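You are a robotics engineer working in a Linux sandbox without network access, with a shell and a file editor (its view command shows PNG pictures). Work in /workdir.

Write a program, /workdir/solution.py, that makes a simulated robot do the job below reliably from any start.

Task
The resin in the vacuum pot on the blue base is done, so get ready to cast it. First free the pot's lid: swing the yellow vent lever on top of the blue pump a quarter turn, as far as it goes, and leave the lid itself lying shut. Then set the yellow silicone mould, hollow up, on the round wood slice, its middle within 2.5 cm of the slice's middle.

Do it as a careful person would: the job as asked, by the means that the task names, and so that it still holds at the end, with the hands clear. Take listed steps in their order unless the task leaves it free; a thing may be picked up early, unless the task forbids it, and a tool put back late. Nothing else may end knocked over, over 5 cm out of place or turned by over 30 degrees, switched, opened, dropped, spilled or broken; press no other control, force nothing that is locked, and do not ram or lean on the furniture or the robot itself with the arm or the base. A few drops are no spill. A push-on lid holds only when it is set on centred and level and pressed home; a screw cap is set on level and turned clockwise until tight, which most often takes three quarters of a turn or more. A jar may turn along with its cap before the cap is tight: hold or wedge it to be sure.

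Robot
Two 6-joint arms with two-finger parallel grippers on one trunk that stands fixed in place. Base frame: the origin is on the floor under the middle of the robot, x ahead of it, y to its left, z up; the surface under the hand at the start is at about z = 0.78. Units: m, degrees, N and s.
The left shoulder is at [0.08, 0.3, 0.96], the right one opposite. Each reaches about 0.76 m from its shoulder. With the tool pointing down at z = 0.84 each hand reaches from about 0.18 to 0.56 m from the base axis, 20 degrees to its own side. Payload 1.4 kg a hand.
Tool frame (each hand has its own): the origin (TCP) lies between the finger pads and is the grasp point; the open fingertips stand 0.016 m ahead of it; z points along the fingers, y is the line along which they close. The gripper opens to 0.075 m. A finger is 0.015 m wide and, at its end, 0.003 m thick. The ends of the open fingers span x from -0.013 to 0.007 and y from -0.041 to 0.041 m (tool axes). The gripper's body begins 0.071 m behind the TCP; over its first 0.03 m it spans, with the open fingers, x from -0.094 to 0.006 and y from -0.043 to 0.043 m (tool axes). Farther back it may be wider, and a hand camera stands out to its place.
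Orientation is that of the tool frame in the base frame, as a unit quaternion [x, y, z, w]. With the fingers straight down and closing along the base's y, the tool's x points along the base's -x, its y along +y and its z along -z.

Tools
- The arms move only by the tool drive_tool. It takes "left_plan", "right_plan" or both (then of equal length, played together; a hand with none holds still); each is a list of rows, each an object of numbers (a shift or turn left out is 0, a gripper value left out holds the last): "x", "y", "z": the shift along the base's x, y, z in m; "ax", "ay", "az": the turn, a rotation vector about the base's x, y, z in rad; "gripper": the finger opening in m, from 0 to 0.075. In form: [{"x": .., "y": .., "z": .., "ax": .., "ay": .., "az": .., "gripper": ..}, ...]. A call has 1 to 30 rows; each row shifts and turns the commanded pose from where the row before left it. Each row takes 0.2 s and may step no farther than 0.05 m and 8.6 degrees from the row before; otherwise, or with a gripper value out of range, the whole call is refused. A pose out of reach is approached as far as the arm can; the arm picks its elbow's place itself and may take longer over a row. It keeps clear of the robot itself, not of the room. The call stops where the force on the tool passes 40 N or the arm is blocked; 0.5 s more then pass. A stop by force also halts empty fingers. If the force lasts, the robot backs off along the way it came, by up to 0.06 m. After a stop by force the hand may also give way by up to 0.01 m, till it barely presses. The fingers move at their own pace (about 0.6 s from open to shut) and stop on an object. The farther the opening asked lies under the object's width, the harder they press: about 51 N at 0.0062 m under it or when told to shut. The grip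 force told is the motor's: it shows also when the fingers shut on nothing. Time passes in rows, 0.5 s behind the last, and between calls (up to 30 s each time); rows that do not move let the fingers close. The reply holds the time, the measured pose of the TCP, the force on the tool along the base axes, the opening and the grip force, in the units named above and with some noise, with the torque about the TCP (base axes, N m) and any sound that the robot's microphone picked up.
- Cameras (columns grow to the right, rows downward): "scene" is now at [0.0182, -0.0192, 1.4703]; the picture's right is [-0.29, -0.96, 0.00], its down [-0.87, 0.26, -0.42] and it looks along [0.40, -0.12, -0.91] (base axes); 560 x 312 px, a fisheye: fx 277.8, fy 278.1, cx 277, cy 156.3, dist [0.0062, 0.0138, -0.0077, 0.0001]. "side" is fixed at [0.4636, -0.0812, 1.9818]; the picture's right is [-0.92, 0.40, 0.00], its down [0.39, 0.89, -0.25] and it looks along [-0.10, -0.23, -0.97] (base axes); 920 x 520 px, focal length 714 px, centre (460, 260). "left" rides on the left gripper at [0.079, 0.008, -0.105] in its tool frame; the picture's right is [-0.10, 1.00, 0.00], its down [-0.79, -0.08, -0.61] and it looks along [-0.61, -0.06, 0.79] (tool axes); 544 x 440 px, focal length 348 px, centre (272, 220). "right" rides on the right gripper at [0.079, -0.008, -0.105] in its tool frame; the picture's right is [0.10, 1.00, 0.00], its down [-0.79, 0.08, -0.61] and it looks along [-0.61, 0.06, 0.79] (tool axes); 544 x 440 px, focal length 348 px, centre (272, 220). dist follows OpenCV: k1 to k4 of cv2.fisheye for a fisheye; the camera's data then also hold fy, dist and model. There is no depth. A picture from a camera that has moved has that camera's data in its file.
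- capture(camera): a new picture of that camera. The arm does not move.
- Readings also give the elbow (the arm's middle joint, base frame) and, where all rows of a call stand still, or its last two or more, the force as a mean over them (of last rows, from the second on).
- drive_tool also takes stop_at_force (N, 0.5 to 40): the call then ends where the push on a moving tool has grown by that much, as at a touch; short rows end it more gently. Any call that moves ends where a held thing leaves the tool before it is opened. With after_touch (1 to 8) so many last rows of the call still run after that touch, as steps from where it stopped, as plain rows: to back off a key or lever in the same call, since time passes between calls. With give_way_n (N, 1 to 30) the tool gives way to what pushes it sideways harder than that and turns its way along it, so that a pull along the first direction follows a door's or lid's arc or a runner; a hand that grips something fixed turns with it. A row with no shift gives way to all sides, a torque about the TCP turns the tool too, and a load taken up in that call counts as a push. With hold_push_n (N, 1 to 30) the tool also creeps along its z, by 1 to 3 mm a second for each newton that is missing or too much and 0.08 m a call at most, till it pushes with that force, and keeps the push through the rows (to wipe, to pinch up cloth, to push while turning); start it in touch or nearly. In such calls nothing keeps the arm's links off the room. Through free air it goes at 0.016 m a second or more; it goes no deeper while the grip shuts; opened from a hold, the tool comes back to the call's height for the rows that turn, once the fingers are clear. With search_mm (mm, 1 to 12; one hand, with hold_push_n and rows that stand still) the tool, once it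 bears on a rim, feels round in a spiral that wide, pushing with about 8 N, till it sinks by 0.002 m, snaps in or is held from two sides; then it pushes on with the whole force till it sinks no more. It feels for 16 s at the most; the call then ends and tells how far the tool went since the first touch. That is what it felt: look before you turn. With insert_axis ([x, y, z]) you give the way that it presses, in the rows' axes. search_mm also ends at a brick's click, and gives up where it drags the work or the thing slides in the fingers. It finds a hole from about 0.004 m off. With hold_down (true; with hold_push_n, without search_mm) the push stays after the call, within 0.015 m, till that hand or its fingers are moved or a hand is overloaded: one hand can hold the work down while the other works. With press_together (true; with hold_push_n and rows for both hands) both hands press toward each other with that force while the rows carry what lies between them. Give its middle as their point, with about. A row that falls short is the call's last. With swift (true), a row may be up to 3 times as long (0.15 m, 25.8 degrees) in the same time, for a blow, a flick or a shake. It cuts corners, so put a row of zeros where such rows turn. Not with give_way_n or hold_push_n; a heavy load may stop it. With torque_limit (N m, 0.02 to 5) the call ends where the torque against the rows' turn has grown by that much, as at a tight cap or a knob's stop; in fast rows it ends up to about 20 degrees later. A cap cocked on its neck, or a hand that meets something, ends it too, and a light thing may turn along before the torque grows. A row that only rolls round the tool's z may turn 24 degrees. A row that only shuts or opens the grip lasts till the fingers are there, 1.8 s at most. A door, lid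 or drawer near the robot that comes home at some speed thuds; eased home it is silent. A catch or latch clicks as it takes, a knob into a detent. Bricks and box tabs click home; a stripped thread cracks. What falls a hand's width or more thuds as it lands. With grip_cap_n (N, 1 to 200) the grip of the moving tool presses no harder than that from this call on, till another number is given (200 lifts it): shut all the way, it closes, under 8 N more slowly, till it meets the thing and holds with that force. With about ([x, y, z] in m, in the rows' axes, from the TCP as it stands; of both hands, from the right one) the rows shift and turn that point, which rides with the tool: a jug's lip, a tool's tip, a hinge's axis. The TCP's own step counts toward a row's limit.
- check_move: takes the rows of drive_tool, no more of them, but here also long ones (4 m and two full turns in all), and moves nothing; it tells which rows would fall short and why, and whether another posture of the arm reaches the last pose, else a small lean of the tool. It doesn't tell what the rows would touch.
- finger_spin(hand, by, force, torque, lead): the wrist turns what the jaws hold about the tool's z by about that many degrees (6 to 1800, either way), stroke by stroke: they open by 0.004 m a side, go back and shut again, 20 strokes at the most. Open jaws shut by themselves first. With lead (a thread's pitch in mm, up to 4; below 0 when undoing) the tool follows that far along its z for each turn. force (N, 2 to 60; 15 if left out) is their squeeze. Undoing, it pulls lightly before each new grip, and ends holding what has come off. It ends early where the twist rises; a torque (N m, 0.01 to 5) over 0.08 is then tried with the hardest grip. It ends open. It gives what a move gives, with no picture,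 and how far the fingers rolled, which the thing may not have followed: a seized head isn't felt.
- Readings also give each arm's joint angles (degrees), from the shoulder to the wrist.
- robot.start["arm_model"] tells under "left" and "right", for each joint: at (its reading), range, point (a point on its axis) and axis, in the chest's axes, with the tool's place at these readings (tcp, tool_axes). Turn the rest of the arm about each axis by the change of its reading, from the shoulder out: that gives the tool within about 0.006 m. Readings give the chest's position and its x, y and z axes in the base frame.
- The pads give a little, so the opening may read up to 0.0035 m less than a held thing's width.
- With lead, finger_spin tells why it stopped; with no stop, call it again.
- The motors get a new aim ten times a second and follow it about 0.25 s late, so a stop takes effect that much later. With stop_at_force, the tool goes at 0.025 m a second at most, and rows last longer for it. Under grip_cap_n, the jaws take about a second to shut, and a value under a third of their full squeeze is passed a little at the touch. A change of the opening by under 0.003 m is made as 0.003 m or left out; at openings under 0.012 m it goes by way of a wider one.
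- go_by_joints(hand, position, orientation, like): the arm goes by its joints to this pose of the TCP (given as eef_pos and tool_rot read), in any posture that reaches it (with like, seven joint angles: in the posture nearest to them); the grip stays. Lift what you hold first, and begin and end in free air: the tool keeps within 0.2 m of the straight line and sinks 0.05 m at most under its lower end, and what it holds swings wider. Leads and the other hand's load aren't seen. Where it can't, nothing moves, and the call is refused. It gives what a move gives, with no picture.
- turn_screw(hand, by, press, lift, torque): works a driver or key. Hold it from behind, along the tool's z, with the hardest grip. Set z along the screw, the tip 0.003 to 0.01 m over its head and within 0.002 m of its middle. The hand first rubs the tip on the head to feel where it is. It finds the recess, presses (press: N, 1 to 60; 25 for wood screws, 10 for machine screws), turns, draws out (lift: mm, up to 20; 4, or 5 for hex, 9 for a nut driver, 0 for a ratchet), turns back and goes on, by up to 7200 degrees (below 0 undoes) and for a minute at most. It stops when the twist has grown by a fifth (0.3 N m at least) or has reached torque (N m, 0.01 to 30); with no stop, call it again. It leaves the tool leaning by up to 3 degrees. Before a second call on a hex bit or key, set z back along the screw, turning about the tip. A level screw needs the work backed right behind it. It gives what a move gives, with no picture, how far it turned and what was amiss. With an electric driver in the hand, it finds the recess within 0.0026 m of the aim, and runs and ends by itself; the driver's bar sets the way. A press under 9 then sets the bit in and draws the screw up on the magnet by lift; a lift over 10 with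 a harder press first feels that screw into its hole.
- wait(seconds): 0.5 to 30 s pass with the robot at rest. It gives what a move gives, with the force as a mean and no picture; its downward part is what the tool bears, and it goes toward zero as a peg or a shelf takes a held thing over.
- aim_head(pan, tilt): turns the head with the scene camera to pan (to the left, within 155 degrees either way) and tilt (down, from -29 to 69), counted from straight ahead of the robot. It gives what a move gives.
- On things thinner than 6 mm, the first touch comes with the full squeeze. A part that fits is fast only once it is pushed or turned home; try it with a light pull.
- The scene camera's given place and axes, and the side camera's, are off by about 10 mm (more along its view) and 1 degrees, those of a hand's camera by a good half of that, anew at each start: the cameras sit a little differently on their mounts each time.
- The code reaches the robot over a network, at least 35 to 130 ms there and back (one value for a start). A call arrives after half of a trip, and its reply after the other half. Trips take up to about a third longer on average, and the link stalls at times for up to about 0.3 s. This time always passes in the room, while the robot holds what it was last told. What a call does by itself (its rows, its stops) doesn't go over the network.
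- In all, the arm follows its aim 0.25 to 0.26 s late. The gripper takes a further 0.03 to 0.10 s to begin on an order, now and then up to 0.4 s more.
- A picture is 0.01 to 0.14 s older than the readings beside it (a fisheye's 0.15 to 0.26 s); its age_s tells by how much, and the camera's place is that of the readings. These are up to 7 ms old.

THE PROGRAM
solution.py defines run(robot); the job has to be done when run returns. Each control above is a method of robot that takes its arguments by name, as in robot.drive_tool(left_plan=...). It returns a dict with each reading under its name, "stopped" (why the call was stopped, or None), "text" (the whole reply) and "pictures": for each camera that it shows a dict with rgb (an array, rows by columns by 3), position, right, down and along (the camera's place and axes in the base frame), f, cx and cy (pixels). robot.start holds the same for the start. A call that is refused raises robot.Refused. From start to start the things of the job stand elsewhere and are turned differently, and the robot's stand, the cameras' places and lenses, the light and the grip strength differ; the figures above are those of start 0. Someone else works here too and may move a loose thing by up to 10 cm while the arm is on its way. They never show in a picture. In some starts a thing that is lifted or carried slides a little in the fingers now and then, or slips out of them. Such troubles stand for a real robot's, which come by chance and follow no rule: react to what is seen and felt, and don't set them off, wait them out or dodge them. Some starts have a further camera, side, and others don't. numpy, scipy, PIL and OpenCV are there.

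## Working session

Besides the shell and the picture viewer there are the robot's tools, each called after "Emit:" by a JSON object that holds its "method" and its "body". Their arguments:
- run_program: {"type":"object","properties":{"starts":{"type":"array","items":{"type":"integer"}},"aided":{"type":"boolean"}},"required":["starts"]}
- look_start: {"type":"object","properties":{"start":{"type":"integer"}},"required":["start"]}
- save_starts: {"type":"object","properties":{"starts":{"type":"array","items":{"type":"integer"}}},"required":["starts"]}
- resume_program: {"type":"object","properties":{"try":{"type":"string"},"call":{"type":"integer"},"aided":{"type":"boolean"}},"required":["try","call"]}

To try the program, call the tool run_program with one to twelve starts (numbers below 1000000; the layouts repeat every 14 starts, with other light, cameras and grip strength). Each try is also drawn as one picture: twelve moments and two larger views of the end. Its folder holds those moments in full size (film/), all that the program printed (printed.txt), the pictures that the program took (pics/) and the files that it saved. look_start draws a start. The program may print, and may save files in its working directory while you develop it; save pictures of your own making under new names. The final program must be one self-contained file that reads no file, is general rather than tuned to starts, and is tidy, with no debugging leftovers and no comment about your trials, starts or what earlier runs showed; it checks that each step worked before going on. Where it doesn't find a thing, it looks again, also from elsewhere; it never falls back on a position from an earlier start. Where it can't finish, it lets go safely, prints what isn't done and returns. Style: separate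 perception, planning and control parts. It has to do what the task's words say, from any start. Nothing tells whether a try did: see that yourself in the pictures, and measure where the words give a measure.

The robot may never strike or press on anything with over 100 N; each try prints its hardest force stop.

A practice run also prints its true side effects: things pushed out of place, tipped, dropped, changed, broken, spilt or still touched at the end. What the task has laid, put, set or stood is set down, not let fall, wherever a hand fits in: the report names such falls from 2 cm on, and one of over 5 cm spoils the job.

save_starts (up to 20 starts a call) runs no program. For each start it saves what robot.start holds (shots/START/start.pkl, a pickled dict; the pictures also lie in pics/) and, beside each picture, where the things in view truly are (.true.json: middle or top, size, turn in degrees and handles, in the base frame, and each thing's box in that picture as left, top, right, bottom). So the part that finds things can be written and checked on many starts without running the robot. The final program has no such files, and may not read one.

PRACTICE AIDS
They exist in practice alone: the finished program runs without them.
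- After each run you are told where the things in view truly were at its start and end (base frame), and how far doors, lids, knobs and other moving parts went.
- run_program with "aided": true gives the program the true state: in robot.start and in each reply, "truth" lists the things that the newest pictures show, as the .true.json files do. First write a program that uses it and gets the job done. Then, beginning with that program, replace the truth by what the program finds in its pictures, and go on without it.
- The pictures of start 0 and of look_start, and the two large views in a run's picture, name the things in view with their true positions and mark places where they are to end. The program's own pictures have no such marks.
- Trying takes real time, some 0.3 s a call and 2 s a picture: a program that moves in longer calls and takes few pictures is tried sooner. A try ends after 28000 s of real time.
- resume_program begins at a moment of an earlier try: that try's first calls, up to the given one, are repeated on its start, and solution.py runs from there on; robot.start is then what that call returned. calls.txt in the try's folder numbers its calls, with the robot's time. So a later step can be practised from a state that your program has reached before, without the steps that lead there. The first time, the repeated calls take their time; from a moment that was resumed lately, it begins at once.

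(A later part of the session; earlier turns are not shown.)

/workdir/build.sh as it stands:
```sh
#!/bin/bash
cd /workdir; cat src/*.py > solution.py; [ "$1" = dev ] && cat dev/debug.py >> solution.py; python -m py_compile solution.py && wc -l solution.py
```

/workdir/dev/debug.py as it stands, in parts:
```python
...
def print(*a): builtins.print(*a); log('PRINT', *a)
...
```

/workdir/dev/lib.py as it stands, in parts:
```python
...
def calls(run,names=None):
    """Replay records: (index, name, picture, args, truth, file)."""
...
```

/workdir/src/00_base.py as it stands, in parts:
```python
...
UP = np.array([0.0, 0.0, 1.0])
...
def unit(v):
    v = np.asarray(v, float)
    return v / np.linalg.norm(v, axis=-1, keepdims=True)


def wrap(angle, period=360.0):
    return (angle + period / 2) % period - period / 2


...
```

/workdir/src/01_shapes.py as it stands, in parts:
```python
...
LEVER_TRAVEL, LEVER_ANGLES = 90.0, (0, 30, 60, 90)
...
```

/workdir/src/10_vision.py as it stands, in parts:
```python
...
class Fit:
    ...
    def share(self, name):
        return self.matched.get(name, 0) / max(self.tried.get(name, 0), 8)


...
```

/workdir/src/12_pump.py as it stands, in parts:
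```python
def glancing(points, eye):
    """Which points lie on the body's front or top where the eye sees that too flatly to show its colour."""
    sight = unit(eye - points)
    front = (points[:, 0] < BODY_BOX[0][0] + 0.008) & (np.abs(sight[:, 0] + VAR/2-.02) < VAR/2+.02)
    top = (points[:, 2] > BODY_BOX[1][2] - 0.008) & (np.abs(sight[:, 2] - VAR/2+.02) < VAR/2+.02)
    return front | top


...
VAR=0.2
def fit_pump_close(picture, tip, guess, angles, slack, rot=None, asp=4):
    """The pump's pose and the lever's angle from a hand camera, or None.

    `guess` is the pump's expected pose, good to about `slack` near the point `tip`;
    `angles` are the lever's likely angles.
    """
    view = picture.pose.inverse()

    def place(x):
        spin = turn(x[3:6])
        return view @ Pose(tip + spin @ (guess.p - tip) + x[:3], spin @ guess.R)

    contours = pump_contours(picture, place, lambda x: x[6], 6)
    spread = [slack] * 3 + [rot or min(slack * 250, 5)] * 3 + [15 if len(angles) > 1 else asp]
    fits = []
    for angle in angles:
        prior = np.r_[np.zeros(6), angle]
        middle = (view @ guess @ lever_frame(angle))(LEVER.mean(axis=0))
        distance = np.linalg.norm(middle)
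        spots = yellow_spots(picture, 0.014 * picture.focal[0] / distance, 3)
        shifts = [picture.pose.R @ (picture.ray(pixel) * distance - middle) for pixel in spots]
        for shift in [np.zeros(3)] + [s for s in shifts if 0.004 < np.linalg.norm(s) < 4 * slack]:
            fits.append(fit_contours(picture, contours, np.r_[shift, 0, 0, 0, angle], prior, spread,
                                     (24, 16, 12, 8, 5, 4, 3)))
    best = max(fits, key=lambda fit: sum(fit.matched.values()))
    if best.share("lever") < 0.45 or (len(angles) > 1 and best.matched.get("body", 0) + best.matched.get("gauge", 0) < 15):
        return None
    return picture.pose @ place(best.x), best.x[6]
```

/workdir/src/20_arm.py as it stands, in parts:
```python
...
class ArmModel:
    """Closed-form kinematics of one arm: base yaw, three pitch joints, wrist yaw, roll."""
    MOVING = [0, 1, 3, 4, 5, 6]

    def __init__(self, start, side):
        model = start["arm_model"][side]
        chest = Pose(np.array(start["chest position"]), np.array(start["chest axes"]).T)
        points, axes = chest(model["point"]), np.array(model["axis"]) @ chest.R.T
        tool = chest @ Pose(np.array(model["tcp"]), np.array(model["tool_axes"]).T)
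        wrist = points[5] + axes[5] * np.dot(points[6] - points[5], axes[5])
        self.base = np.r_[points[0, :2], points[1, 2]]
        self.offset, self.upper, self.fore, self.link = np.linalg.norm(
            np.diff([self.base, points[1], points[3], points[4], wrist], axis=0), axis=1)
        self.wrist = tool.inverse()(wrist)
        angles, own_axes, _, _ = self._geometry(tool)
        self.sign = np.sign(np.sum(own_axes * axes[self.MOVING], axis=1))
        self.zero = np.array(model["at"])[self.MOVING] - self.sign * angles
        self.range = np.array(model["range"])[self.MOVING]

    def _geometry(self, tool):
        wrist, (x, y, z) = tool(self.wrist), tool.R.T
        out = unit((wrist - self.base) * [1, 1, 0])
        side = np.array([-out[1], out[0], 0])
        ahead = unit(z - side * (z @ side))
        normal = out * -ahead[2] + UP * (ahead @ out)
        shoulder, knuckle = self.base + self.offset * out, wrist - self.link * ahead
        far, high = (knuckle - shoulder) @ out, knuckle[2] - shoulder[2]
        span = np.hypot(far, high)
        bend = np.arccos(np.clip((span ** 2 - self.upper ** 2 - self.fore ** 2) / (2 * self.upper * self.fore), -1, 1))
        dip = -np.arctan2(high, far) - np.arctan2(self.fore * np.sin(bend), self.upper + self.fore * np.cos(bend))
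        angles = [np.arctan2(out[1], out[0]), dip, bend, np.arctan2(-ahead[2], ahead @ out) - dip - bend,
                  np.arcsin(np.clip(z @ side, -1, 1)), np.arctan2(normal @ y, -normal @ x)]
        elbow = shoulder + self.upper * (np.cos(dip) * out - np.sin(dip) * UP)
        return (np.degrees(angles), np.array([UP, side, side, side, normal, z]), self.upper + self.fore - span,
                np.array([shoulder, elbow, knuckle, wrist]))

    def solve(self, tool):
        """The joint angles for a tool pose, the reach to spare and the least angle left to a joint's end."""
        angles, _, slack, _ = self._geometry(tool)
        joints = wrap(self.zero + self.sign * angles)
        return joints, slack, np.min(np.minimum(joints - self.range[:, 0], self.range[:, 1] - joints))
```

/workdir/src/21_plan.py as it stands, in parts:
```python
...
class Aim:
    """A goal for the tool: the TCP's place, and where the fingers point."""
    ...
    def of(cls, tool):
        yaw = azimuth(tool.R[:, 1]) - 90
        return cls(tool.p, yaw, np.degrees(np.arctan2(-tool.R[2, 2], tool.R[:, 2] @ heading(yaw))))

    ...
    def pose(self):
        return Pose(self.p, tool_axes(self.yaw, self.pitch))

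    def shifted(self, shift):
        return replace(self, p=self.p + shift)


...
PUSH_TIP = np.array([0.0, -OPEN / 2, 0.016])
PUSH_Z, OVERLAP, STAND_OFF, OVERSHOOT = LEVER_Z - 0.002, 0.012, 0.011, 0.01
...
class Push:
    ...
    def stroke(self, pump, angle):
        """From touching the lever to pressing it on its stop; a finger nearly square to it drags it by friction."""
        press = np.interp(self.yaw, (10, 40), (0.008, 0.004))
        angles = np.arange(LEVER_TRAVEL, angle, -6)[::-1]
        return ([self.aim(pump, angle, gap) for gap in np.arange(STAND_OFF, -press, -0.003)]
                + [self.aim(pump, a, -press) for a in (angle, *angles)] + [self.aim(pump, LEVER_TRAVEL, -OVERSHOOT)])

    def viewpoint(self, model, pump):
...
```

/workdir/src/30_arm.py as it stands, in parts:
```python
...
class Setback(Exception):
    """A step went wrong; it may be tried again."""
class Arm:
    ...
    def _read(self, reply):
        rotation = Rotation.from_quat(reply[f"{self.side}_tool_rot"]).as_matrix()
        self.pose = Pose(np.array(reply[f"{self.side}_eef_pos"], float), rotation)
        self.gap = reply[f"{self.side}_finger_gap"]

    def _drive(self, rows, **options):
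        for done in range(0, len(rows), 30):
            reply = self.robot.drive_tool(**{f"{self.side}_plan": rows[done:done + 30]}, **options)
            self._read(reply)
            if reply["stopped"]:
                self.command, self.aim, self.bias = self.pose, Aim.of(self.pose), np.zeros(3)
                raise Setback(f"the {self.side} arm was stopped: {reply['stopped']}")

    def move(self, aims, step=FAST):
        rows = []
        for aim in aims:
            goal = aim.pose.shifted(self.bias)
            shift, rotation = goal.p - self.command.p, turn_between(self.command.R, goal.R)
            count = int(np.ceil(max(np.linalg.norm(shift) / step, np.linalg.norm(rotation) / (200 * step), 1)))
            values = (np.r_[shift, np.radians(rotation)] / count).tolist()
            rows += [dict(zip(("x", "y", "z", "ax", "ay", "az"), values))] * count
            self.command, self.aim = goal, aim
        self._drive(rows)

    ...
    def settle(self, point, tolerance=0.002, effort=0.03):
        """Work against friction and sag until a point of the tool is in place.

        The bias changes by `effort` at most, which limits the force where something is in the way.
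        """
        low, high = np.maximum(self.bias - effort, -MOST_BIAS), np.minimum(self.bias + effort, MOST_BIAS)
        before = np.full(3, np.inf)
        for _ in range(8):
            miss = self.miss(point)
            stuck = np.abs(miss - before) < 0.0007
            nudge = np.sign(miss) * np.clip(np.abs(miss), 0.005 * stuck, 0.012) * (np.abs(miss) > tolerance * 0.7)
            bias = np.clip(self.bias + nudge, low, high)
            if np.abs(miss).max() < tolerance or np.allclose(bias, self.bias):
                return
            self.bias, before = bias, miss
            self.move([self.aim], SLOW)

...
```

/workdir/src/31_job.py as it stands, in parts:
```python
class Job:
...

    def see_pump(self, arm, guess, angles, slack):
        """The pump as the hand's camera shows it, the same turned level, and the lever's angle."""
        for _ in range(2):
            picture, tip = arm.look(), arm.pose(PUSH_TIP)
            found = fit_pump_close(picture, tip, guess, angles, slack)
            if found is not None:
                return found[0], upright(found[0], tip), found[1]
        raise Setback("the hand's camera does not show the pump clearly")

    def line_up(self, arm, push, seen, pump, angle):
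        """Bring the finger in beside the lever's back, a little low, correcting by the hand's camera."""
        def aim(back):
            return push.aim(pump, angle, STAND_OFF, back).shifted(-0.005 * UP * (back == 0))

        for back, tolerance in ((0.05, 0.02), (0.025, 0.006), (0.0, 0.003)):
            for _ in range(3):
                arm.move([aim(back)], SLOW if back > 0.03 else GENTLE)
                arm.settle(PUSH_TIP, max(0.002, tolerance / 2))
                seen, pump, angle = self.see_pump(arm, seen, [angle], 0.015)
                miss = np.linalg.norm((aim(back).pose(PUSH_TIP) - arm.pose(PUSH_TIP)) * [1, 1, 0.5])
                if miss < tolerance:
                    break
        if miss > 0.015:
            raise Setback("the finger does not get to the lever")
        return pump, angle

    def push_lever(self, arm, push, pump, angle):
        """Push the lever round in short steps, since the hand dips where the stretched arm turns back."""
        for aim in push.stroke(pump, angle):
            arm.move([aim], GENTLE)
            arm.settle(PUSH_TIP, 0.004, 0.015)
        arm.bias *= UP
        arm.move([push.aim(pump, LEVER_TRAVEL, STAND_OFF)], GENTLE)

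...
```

```bash
cd /workdir && grep " J " runs/014_start4/log.txt | cut -c1-170 | sed -n 1,62p
```

```text
[4]     J right q [22.3 45.1 41.4 42.8 86.6 -2.6] e [ 0.2  0.4 -2.1  0.9 -0.   0.2] slack 17 miss [-0.7 -2.2 -8.6] bias [0. 0. 0.] lev 0.0
[7]     J right q [ 13.8  60.8  65.3 -35.5  55.5  -0.2] e [ 0.3 -0.4  0.   0.9  0.5 -0.2] slack 51 miss [ 0.9 -2.  -1.1] bias [0. 0. 0.] lev 0.0
[10]     J right q [ 15.   67.6  51.7 -30.1  55.8  -0.2] e [-0.2 -0.  -1.   0.2 -0.7 -0.2] slack 30 miss [-1.6  0.8 -7.5] bias [0. 0. 0.] lev 0.0
[11]     J right q [ 15.   68.2  51.8 -30.4  55.8  -0.2] e [-0.2 -0.2 -1.2  1.  -0.7 -0.2] slack 30 miss [-1.5  0.6 -0.2] bias [ 0.   0.  -7.5] lev 0.0
[14]     J right q [ 15.9  68.9  50.3 -29.8  57.8  -0.1] e [-0.2  0.1 -1.3  0.6 -0.7 -0.1] slack 28 miss [-1.8  0.6  0.4] bias [ 0.   0.  -7.5] lev 0.0
[17]     J right q [ 17.2  81.5  27.2 -17.5  59.2  -0.1] e [-0.3  2.  -3.6  2.8 -0.7 -0.1] slack 6 miss [-0.7  0.3 14.1] bias [ 0.   0.  -7.5] lev 0.0
[18]     J right q [ 17.2  80.6  27.7 -17.4  59.1  -0.1] e [-0.3  2.  -2.2  1.1 -0.8 -0.1] slack 5 miss [-0.5  0.1  6.5] bias [0.  0.  4.5] lev 0.0
[19]     J right q [ 17.2  81.1  26.3 -16.   59.1  -0.1] e [-0.3  2.9 -2.9  1.4 -0.8 -0.1] slack 5 miss [-0.6  0.1  7.7] bias [ 0.  0. 11.] lev 0.0
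[20]     J right q [ 17.2  80.5  25.  -14.6  59.1  -0.1] e [-0.3  2.6 -3.1  1.4 -0.8 -0.1] slack 4 miss [-1.3  0.3 -5.1] bias [ 0.   0.  18.8] lev 0.0
[21]     J right q [ 17.2  80.6  25.2 -14.7  59.1  -0.1] e [-0.3  2.5 -3.7  2.3 -0.8 -0.1] slack 4 miss [-0.7  0.1 -3. ] bias [ 0.   0.  13.6] lev 0.0
[22]     J right q [ 17.2  81.1  23.8 -14.6  59.2  -0.1] e [-0.3  2.8 -5.4  2.9 -0.7 -0.1] slack 5 miss [-1.8 -0.2 -8.2] bias [ 0.   0.  10.6] lev 0.0
[23]     J right q [ 17.3  78.6  30.2 -19.1  59.2  -0.1] e [-0.2  1.1 -2.4  1.  -0.8 -0.1] slack 7 miss [ 0.5  0.3 -4.7] bias [-1.8  0.   2.4] lev 0.0
[24]     J right q [ 17.3  78.9  29.6 -19.2  59.2  -0.1] e [-0.2  1.  -3.3  1.6 -0.8 -0.1] slack 7 miss [-0.2 -0.5 -6.4] bias [-1.8  0.  -2.3] lev 0.0
[25]     J right q [ 17.3  79.4  29.7 -19.6  59.2  -0.1] e [-0.2  1.  -3.6  2.1 -0.8 -0.1] slack 7 miss [-0.2 -0.2 -1. ] bias [-1.8  0.  -8.7] lev 0.0
[28]     J right q [ 17.   80.4  28.  -18.7  58.   -0.1] e [-0.1  1.7 -3.9  1.9 -0.3 -0.1] slack 6 miss [-0.4 -1.4  6. ] bias [-1.8  0.  -8.7] lev 0.0
[29]     J right q [ 17.   80.3  28.4 -18.4  58.   -0.1] e [-0.1  2.1 -3.1  1.3 -0.3 -0.1] slack 6 miss [ 0.2 -0.6  9.1] bias [-1.8  0.  -2.7] lev 0.0
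[30]     J right q [ 17.1  80.3  28.1 -17.5  58.   -0.1] e [ 0.   2.7 -2.5  0.8 -0.3 -0.1] slack 6 miss [ 0.9 -1.1 11.1] bias [-1.8  0.   6.3] lev 0.0
[31]     J right q [ 17.2  78.8  30.5 -18.4  58.1  -0.1] e [-0.1  2.3 -2.4  1.  -0.5 -0.1] slack 7 miss [ 0.7 -0.6  7. ] bias [-1.8  0.   6.3] lev 0.0
[32]     J right q [ 17.2  78.9  29.8 -17.4  58.1  -0.1] e [-0.1  2.8 -2.3  0.8 -0.5 -0.1] slack 7 miss [ 0.8 -0.7  6.8] bias [-1.8  0.  13.3] lev 0.0
[33]     J right q [ 17.2  78.6  28.7 -16.1  58.1  -0.1] e [-0.1  2.8 -2.5  0.9 -0.5 -0.1] slack 6 miss [ 0.7 -0.8 -1.7] bias [-1.8  0.  20. ] lev 0.0
[34]     J right q [ 17.4  77.   30.9 -17.2  58.2  -0.1] e [-0.2  2.3 -2.4  0.9 -0.6 -0.1] slack 8 miss [ 0.4 -0.3 -7.9] bias [-1.8  0.  20. ] lev 0.0
[35]     J right q [ 17.4  76.7  32.  -18.4  58.2  -0.1] e [-0.2  1.5 -2.3  1.1 -0.6 -0.1] slack 8 miss [ 0.7 -0.1 -7.6] bias [-1.8  0.  12.1] lev 0.0
[36]     J right q [ 17.4  76.9  31.6 -18.7  58.2  -0.1] e [-0.2  1.2 -3.3  1.9 -0.6 -0.1] slack 9 miss [ 0.1 -0.7 -9.5] bias [-1.8  0.   5. ] lev 0.0
[37]     J right q [ 17.6  75.8  34.8 -20.7  58.3  -0.1] e [-0.2  1.  -1.9  0.8 -0.8 -0.1] slack 10 miss [ 0.5  0.3 -4.5] bias [-1.8  0.   5. ] lev 0.0
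[38]     J right q [ 17.6  76.   34.7 -20.6  58.3  -0.1] e [-0.2  0.9 -2.4  1.6 -0.8 -0.1] slack 11 miss [ 0.4  0.3 -3.5] bias [-1.8  0.   0.5] lev 0.0
[39]     J right q [ 17.7  75.4  36.2 -21.8  58.5  -0.1] e [-0.4  1.1 -2.5  1.2 -0.8 -0.1] slack 12 miss [-0.5  0.8 -3.3] bias [-1.8  0.   0.5] lev 0.0
[40]     J right q [ 17.8  75.   37.6 -23.   58.9  -0.1] e [-0.5  1.4 -2.6  0.8 -0.7 -0.1] slack 14 miss [-2.   2.9 -1. ] bias [-1.8  0.   0.5] lev 0.4
[41]     J right q [ 17.9  73.6  42.  -25.1  59.2  -0.1] e [-0.5  1.9 -2.   0.6 -0.5 -0.1] slack 18 miss [-1.9  4.   9.7] bias [-1.8  0.   0.5] lev 4.1
[42]     J right q [ 18.1  73.6  41.3 -23.8  59.9  -0.1] e [-0.7  2.2 -1.  -0.1 -0.1 -0.1] slack 16 miss [-2.4  3.1  9.5] bias [-1.8  4.  10.2] lev 4.1
[43]     J right q [ 18.3  73.9  40.2 -22.3  60.3  -0.1] e [-0.8  2.4 -0.7  0.1 -0.  -0.1] slack 14 miss [-3.   2.5 10.1] bias [-1.8  7.1 15.5] lev 4.1
[44]     J right q [ 18.4  71.6  43.7 -23.1  60.7  -0.1] e [-0.8  2.2 -1.4  1.4  0.2 -0.1] slack 19 miss [1.6 2.5 7. ] bias [-6.8  7.1 15.5] lev 9.7
[45]     J right q [ 18.6  69.7  47.1 -24.7  60.9  -0.1] e [-0.8  1.9 -1.2  1.4  0.3 -0.1] slack 23 miss [1.9 2.6 5.6] bias [-6.8  7.1 15.5] lev 15.5
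[46]     J right q [ 18.8  69.3  47.  -24.5  61.   -0.1] e [-0.6  1.9 -0.9  0.7  0.4 -0.1] slack 23 miss [ 2.5  0.3 -0.6] bias [-6.8  7.1 21.1] lev 18.9
[47]     J right q [ 19.   67.8  49.4 -25.3  61.1  -0.1] e [-0.6  1.9 -1.3  1.3  0.3 -0.1] slack 27 miss [ 2.4 -0.3 -2.4] bias [-6.8  7.1 21.1] lev 24.4
[48]     J right q [ 19.2  66.7  51.6 -26.5  61.1  -0.1] e [-0.6  2.  -1.6  1.3  0.  -0.1] slack 30 miss [ 1.7 -0.5 -3.4] bias [-6.8  7.1 21.1] lev 29.8
[49]     J right q [ 19.5  65.5  54.  -27.6  61.2  -0.1] e [-0.6  1.9 -1.3  1.3 -0.2 -0.1] slack 34 miss [ 2.2 -0.3 -3.4] bias [-6.8  7.1 21.1] lev 36.2
[50]     J right q [ 19.8  64.6  55.8 -28.6  61.7  -0.1] e [-0.6  1.9 -1.4  1.2  0.  -0.1] slack 37 miss [ 1.9 -0.1 -3.3] bias [-6.8  7.1 21.1] lev 41.2
[51]     J right q [ 20.   64.1  56.7 -29.2  62.3  -0.1] e [-0.8  2.1 -1.8  1.3  0.3 -0.1] slack 39 miss [-0.6  1.9 -4.2] bias [-6.8  7.1 21.1] lev 43.2
[52]     J right q [ 20.   64.1  57.  -29.7  62.2  -0.1] e [-0.8  1.8 -1.8  1.4  0.2 -0.1] slack 39 miss [-0.3  1.9 -3.8] bias [-6.8  7.1 16.9] lev 43.7
[53]     J right q [ 20.1  63.9  57.5 -30.4  62.8  -0.1] e [-0.9  2.  -2.1  1.1  0.5 -0.1] slack 41 miss [-2.1  3.6 -3.9] bias [-6.8  7.1 16.9] lev 44.3
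[54]     J right q [ 20.3  63.7  58.1 -30.7  63.2  -0.1] e [-1.   2.1 -2.1  1.1  0.6 -0.1] slack 42 miss [-2.9  5.  -4.2] bias [-6.8  7.1 16.9] lev 47.6
[55]     J right q [ 20.7  63.5  59.  -31.8  64.1  -0.1] e [-1.2  1.7 -1.9  0.8  0.9 -0.1] slack 43 miss [-1.7  3.3 -3.6] bias [-9.7 12.1 12.8] lev 51.6
[56]     J right q [ 21.1  63.4  59.2 -31.9  64.5  -0.1] e [-1.1  1.8 -2.1  0.9  1.  -0.1] slack 44 miss [-2.4  2.6 -3.8] bias [-9.7 12.1 12.8] lev 59.3
[57]     J right q [ 21.3  63.1  59.7 -32.3  64.8   0. ] e [-1.2  1.6 -1.8  0.6  1.  -0. ] slack 44 miss [-2.3  3.8 -3.8] bias [-9.7 12.1 12.8] lev 64.9
[58]     J right q [ 21.6  63.2  59.7 -32.3  65.1   0. ] e [-1.3  1.7 -1.8  0.6  1.  -0. ] slack 44 miss [-2.5  4.4 -3.4] bias [-9.7 12.1 12.8] lev 70.8
[59]     J right q [ 22.1  63.2  59.6 -32.3  65.4   0. ] e [-1.2  0.9 -1.1  0.7  0.9 -0. ] slack 43 miss [-0.2 -0.9 -3. ] bias [-9.7 16.4  9.4] lev 85.3
[60]     J right q [ 22.3  63.2  59.6 -32.2  65.8   0. ] e [-1.3  0.8 -0.9  0.7  1.  -0. ] slack 42 miss [-0.6  0.2 -3.7] bias [-9.7 16.4  9.4] lev 90.0
[61]     J right q [ 22.4  63.3  59.6 -32.2  66.1   0. ] e [-1.5  0.7 -0.5  0.5  1.  -0. ] slack 42 miss [-1.4  3.  -3.1] bias [-9.7 16.4  9.4] lev 90.0
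[62]     J right q [ 22.5  63.3  59.3 -31.9  66.4   0. ] e [-1.7  0.4 -0.3  0.5  1.  -0. ] slack 41 miss [-2.   5.8 -3. ] bias [-9.7 16.4  9.4] lev 90.0
[63]     J right q [ 22.7  63.6  58.4 -30.9  67.4   0. ] e [-2.  -0.3  0.1  1.3  1.4 -0. ] slack 39 miss [-3.6  5.3 -3.4] bias [-9.7 22.3  6.3] lev 90.0
[64]     J right q [ 23.   63.6  58.5 -31.3  68.5  -0.1] e [-2.4 -0.5 -0.6  1.9  1.9 -0.1] slack 40 miss [-4.1  5.  -3.3] bias [-13.3  27.6   1.3] lev 90.0
[65]     J right q [ 23.4  63.4  59.9 -33.3  70.   -0.4] e [-2.4 -0.2 -1.3  1.5  2.9 -0.4] slack 44 miss [-3.3  4.9 -3.3] bias [-18.3  30.   -3.7] lev 90.0
[66]     J right q [ 23.5  63.3  61.3 -35.6  70.2  -0.7] e [-2.4  0.3 -1.6  0.3  3.  -0.7] slack 47 miss [-1.6  5.1 -3.1] bias [-21.6  30.   -5.6] lev 90.0
[67]     J right q [ 23.7  63.4  61.1 -35.4  70.8  -0.7] e [-2.8 -0.4 -0.3 -0.3  3.1 -0.7] slack 44 miss [-1.8 10.3 -2.7] bias [-21.6  30.   -5.6] lev 90.0
[68]     J right q [ 21.1  63.5  61.  -35.3  62.1  -0.4] e [ 0.2  0.1 -1.   0.2 -0.  -0.4] slack 45 miss [-1.  -3.8 -2.1] bias [-0.   0.  -5.6] lev 90.0
[69]     J right q [ 18.1  53.3  83.8 -46.1  59.1  -0.4] e [ 0.4  1.5 -1.5  1.   0.1 -0.4] slack 97 miss [-1.7 -4.7 15. ] bias [-0.   0.  -5.6] lev 90.0
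[70]     J right q [21.9 45.  42.5 41.9 86.  -3.1] e [-0.2  0.3 -1.   0.  -0.6 -0.3] slack 17 miss [-2.4 -0.9 -4. ] bias [0. 0. 0.] lev 90.0
[73]     J right q [  0.7 -10.8 108.3  57.3  90.4   0.6] e [ 0.8  0.6 -0.6 -0.2  0.4  0.6] slack 168 miss [-3.4 -3.2 -0.4] bias [0. 0. 0.] lev 90.0
[77]     J left q [ 32.6   9.3 114.5  41.5  94.5  17.2] e [ 0.2 -0.6 -0.4  0.6 -0.  -0. ] slack 188 miss [ 0.5  1.5 -4.9] bias [0. 0. 0.] lev 90.0
[80]     J left q [ 32.4  14.5 123.4  27.   93.7  14.1] e [ 0.2 -0.3 -0.6  0.4  0.1  0.6] slack 221 miss [-2.3  2.1 -3.8] bias [0. 0. 0.] lev 90.0
[81]     J left q [ 32.3  14.6 124.3  26.2  93.8  13.7] e [ 0.2 -0.2 -0.7  0.6  0.3  0.3] slack 225 miss [-0.2 -0.2  0.5] bias [-2.1  2.  -3.7] lev 90.0
[84]     J left q [ 31.9  20.8 125.2  19.1  93.7  13.4] e [ 0.3 -0.4 -0.6  0.7  0.2  0.2] slack 227 miss [0.7 0.1 0.1] bias [-2.1  2.  -3.7] lev 90.0
```

```bash
cd /workdir && python - <<'E'
def sub(path, *pairs):
    s=open(path).read()
    for a,b in pairs:
        assert s.count(a)==1,(path,a,s.count(a))
        s=s.replace(a,b)
    open(path,'w').write(s)

sub('src/12_pump.py',
("VAR=0.2\n",""),
("(np.abs(sight[:, 0] + VAR/2-.02) < VAR/2+.02)","(-0.2 < sight[:, 0]) & (sight[:, 0] < 0.04)"),
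("(np.abs(sight[:, 2] - VAR/2+.02) < VAR/2+.02)","(-0.04 < sight[:, 2]) & (sight[:, 2] < 0.2)"),
("angles, slack, rot=None, asp=4):","angles, slack):"),
("[rot or min(slack * 250, 5)] * 3 + [15 if len(angles) > 1 else asp]","[min(slack * 250, 5)] * 3 + [15 if len(angles) > 1 else 2]"),
('''    if best.share("lever") < 0.45 or (len(angles) > 1 and best.matched.get("body", 0) + best.matched.get("gauge", 0) < 15):
        return None
    return picture.pose @ place(best.x), best.x[6]
''','''    matched, tried = (counts.get("body", 0) + counts.get("gauge", 0) for counts in (best.matched, best.tried))
    if best.share("lever") < 0.45 or matched < min(15, tried // 8):
        return None
    return picture.pose @ place(best.x), np.clip(best.x[6], 0, LEVER_TRAVEL)
'''))

sub('src/20_arm.py',
("angles, own_axes, _, _ = self._geometry(tool)","angles, own_axes, _ = self._geometry(tool)"),
('''    def _geometry(self, tool):
''','''    def _geometry(self, tool):
        """The joints' angles and axes for a tool pose, and the line from the shoulder to the last pitch joint."""
'''),
('''        shoulder, knuckle = self.base + self.offset * out, wrist - self.link * ahead
        far, high = (knuckle - shoulder) @ out, knuckle[2] - shoulder[2]
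        span = np.hypot(far, high)
        bend = np.arccos(np.clip((span ** 2 - self.upper ** 2 - self.fore ** 2) / (2 * self.upper * self.fore), -1, 1))
        dip = -np.arctan2(high, far) - np.arctan2(self.fore * np.sin(bend), self.upper + self.fore * np.cos(bend))
''','''        span = wrist - self.link * ahead - self.base - self.offset * out
        bend = np.arccos(np.clip((span @ span - self.upper ** 2 - self.fore ** 2) / (2 * self.upper * self.fore), -1, 1))
        dip = (np.arctan2(-span[2], span @ out)
               - np.arctan2(self.fore * np.sin(bend), self.upper + self.fore * np.cos(bend)))
'''),
('''        elbow = shoulder + self.upper * (np.cos(dip) * out - np.sin(dip) * UP)
        return (np.degrees(angles), np.array([UP, side, side, side, normal, z]), self.upper + self.fore - span,
                np.array([shoulder, elbow, knuckle, wrist]))
''','''        return np.degrees(angles), np.array([UP, side, side, side, normal, z]), span
'''),
('''        angles, _, slack, _ = self._geometry(tool)
        joints = wrap(self.zero + self.sign * angles)
        return joints, slack, np.min(np.minimum(joints - self.range[:, 0], self.range[:, 1] - joints))
''','''        angles, _, span = self._geometry(tool)
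        joints = wrap(self.zero + self.sign * angles)
        margin = np.min(np.minimum(joints - self.range[:, 0], self.range[:, 1] - joints))
        return joints, self.upper + self.fore - np.linalg.norm(span), margin

    def within_reach(self, tool):
        """The same pose, drawn toward the shoulder as far as is needed to keep the elbow slightly bent."""
        span = self._geometry(tool)[2]
        return tool.shifted(-unit(span) * max(np.linalg.norm(span) + self.LEAST_SLACK - self.upper - self.fore, 0))
'''),
("    MOVING = [0, 1, 3, 4, 5, 6]\n","    MOVING = [0, 1, 3, 4, 5, 6]\n    LEAST_SLACK = 0.004\n"))

sub('src/21_plan.py',
('''        return ([self.aim(pump, angle, gap) for gap in np.arange(STAND_OFF, -press, -0.003)]
                + [self.aim(pump, a, -press) for a in (angle, *angles)] + [self.aim(pump, LEVER_TRAVEL, -OVERSHOOT)])
''','''        return ([self.aim(pump, angle, gap) for gap in np.arange(STAND_OFF, -0.002, -0.003)]
                + [self.aim(pump, a, -press) for a in angles] + [self.aim(pump, LEVER_TRAVEL, -OVERSHOOT)])
'''))

sub('src/30_arm.py',
('''            reply = self.robot.drive_tool(**{f"{self.side}_plan": rows[done:done + 30]}, **options)
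            self._read(reply)
            if reply["stopped"]:
                self.command, self.aim, self.bias = self.pose, Aim.of(self.pose), np.zeros(3)
                raise Setback(f"the {self.side} arm was stopped: {reply['stopped']}")
''','''            try:
                reply = self.robot.drive_tool(**{f"{self.side}_plan": rows[done:done + 30]}, **options)
                self._read(reply)
                stopped = reply["stopped"]
            except self.robot.Refused as refusal:
                stopped = str(refusal)
            if stopped:
                self.command, self.aim, self.bias = self.pose, Aim.of(self.pose), np.zeros(3)
                raise Setback(f"the {self.side} arm was stopped: {stopped}")
'''),
("goal = aim.pose.shifted(self.bias)","goal = self.model.within_reach(aim.pose.shifted(self.bias))"),
('''            bias = np.clip(self.bias + nudge, low, high)
            if np.abs(miss).max() < tolerance or np.allclose(bias, self.bias):
                return
            self.bias, before = bias, miss
''','''            goal = self.model.within_reach(self.aim.pose.shifted(np.clip(self.bias + nudge, low, high)))
            if np.all(np.abs(miss) < tolerance) or np.linalg.norm(goal.p - self.command.p) < 0.001:
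                return
            self.bias, before = goal.p - self.aim.p, miss
'''))

sub('src/31_job.py',
('''    def line_up(self, arm, push, seen, pump, angle):
        """Bring the finger in beside the lever's back, a little low, correcting by the hand's camera."""
        def aim(back):
            return push.aim(pump, angle, STAND_OFF, back).shifted(-0.005 * UP * (back == 0))

''','''    def line_up(self, arm, push, seen, pump, first_angle):
        """Bring the finger in beside the lever's back, a little low, correcting by the hand's camera.

        Close views show little of the pump, so each is fitted from the first view's result.
        """
        def aim(back):
            return push.aim(pump, angle, STAND_OFF, back).shifted(-0.005 * UP * (back == 0))

        angle = first_angle
'''),
("seen, pump, angle = self.see_pump(arm, seen, [angle], 0.015)","_, pump, angle = self.see_pump(arm, seen, [first_angle], 0.008)"),
("arm.settle(PUSH_TIP, 0.004, 0.015)","arm.settle(PUSH_TIP, np.array([0.004, 0.004, 0.007]), 0.015)"))
E
./build.sh dev; cd dev; python - <<'E'
from lib import *
for run in [os.path.basename(r) for r in sorted(glob.glob('/workdir/runs/01[234]_*'))]:
  o=[];seen=None
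  for n,name,pic,args,T,f in calls(run,['fit_pump_close']):
    if len(args[2])>1: seen,ang=r=fit_pump_close(pic,*args); o.append(f'V{ang:.0f}')
    else: r=fit_pump_close(pic,args[0],seen,[ang],.008); o.append('-' if r is None else f'{r[1]:.0f}')
  print(run,*o)
E
```

```text
1247 solution.py
012_start0 V1 2 1 1 1 1 V89
012_start1 V0 0 1 0 V89
012_start10 V0 1 1 1 V89
012_start3 V0 0 1 1 V90
013_start11 V1 1 0 - 1 1 0 V89
013_start12 V0 1 1 1 - 1 V0 1 0 1 1 1 1 V89
013_start13 V0 2 1 0 0 0 2 1 V90
013_start15 V1 1 1 0 V74 74 75 74 V89
013_start2 V1 0 1 0 1 V90
013_start3 V0 0 1 1 V89
013_start4 V0 1 1 0 V53 54 54 54 V90
013_start5 V0 0 0 0 V90
013_start6 V0 1 0 0 V90
013_start7 V1 1 1 1 1 1 V89
013_start8 V0 1 1 0 V90
013_start9 V0 1 0 0 0 V89
014_start15 V0 1 1 0 V89
014_start4 V0 1 1 1 0 V90
```

```bash
cd /workdir && cat > dev/sub.py <<'E'
def sub(path, *pairs):
    s=open(path).read()
    for a,b in pairs:
        assert s.count(a)==1,(path,a,s.count(a))
        s=s.replace(a,b)
    open(path,'w').write(s)
E
PYTHONPATH=dev python - <<'E'
from sub import sub
sub('src/12_pump.py',
('''    matched, tried = (counts.get("body", 0) + counts.get("gauge", 0) for counts in (best.matched, best.tried))
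    if best.share("lever") < 0.45 or matched < min(15, tried // 8):
''','''    outlined = best.matched.get("body", 0) + best.matched.get("gauge", 0) >= 15
    if best.share("lever") < 0.45 or not (outlined or len(angles) == 1):
'''))
E
./build.sh dev
```

```text
1247 solution.py
```

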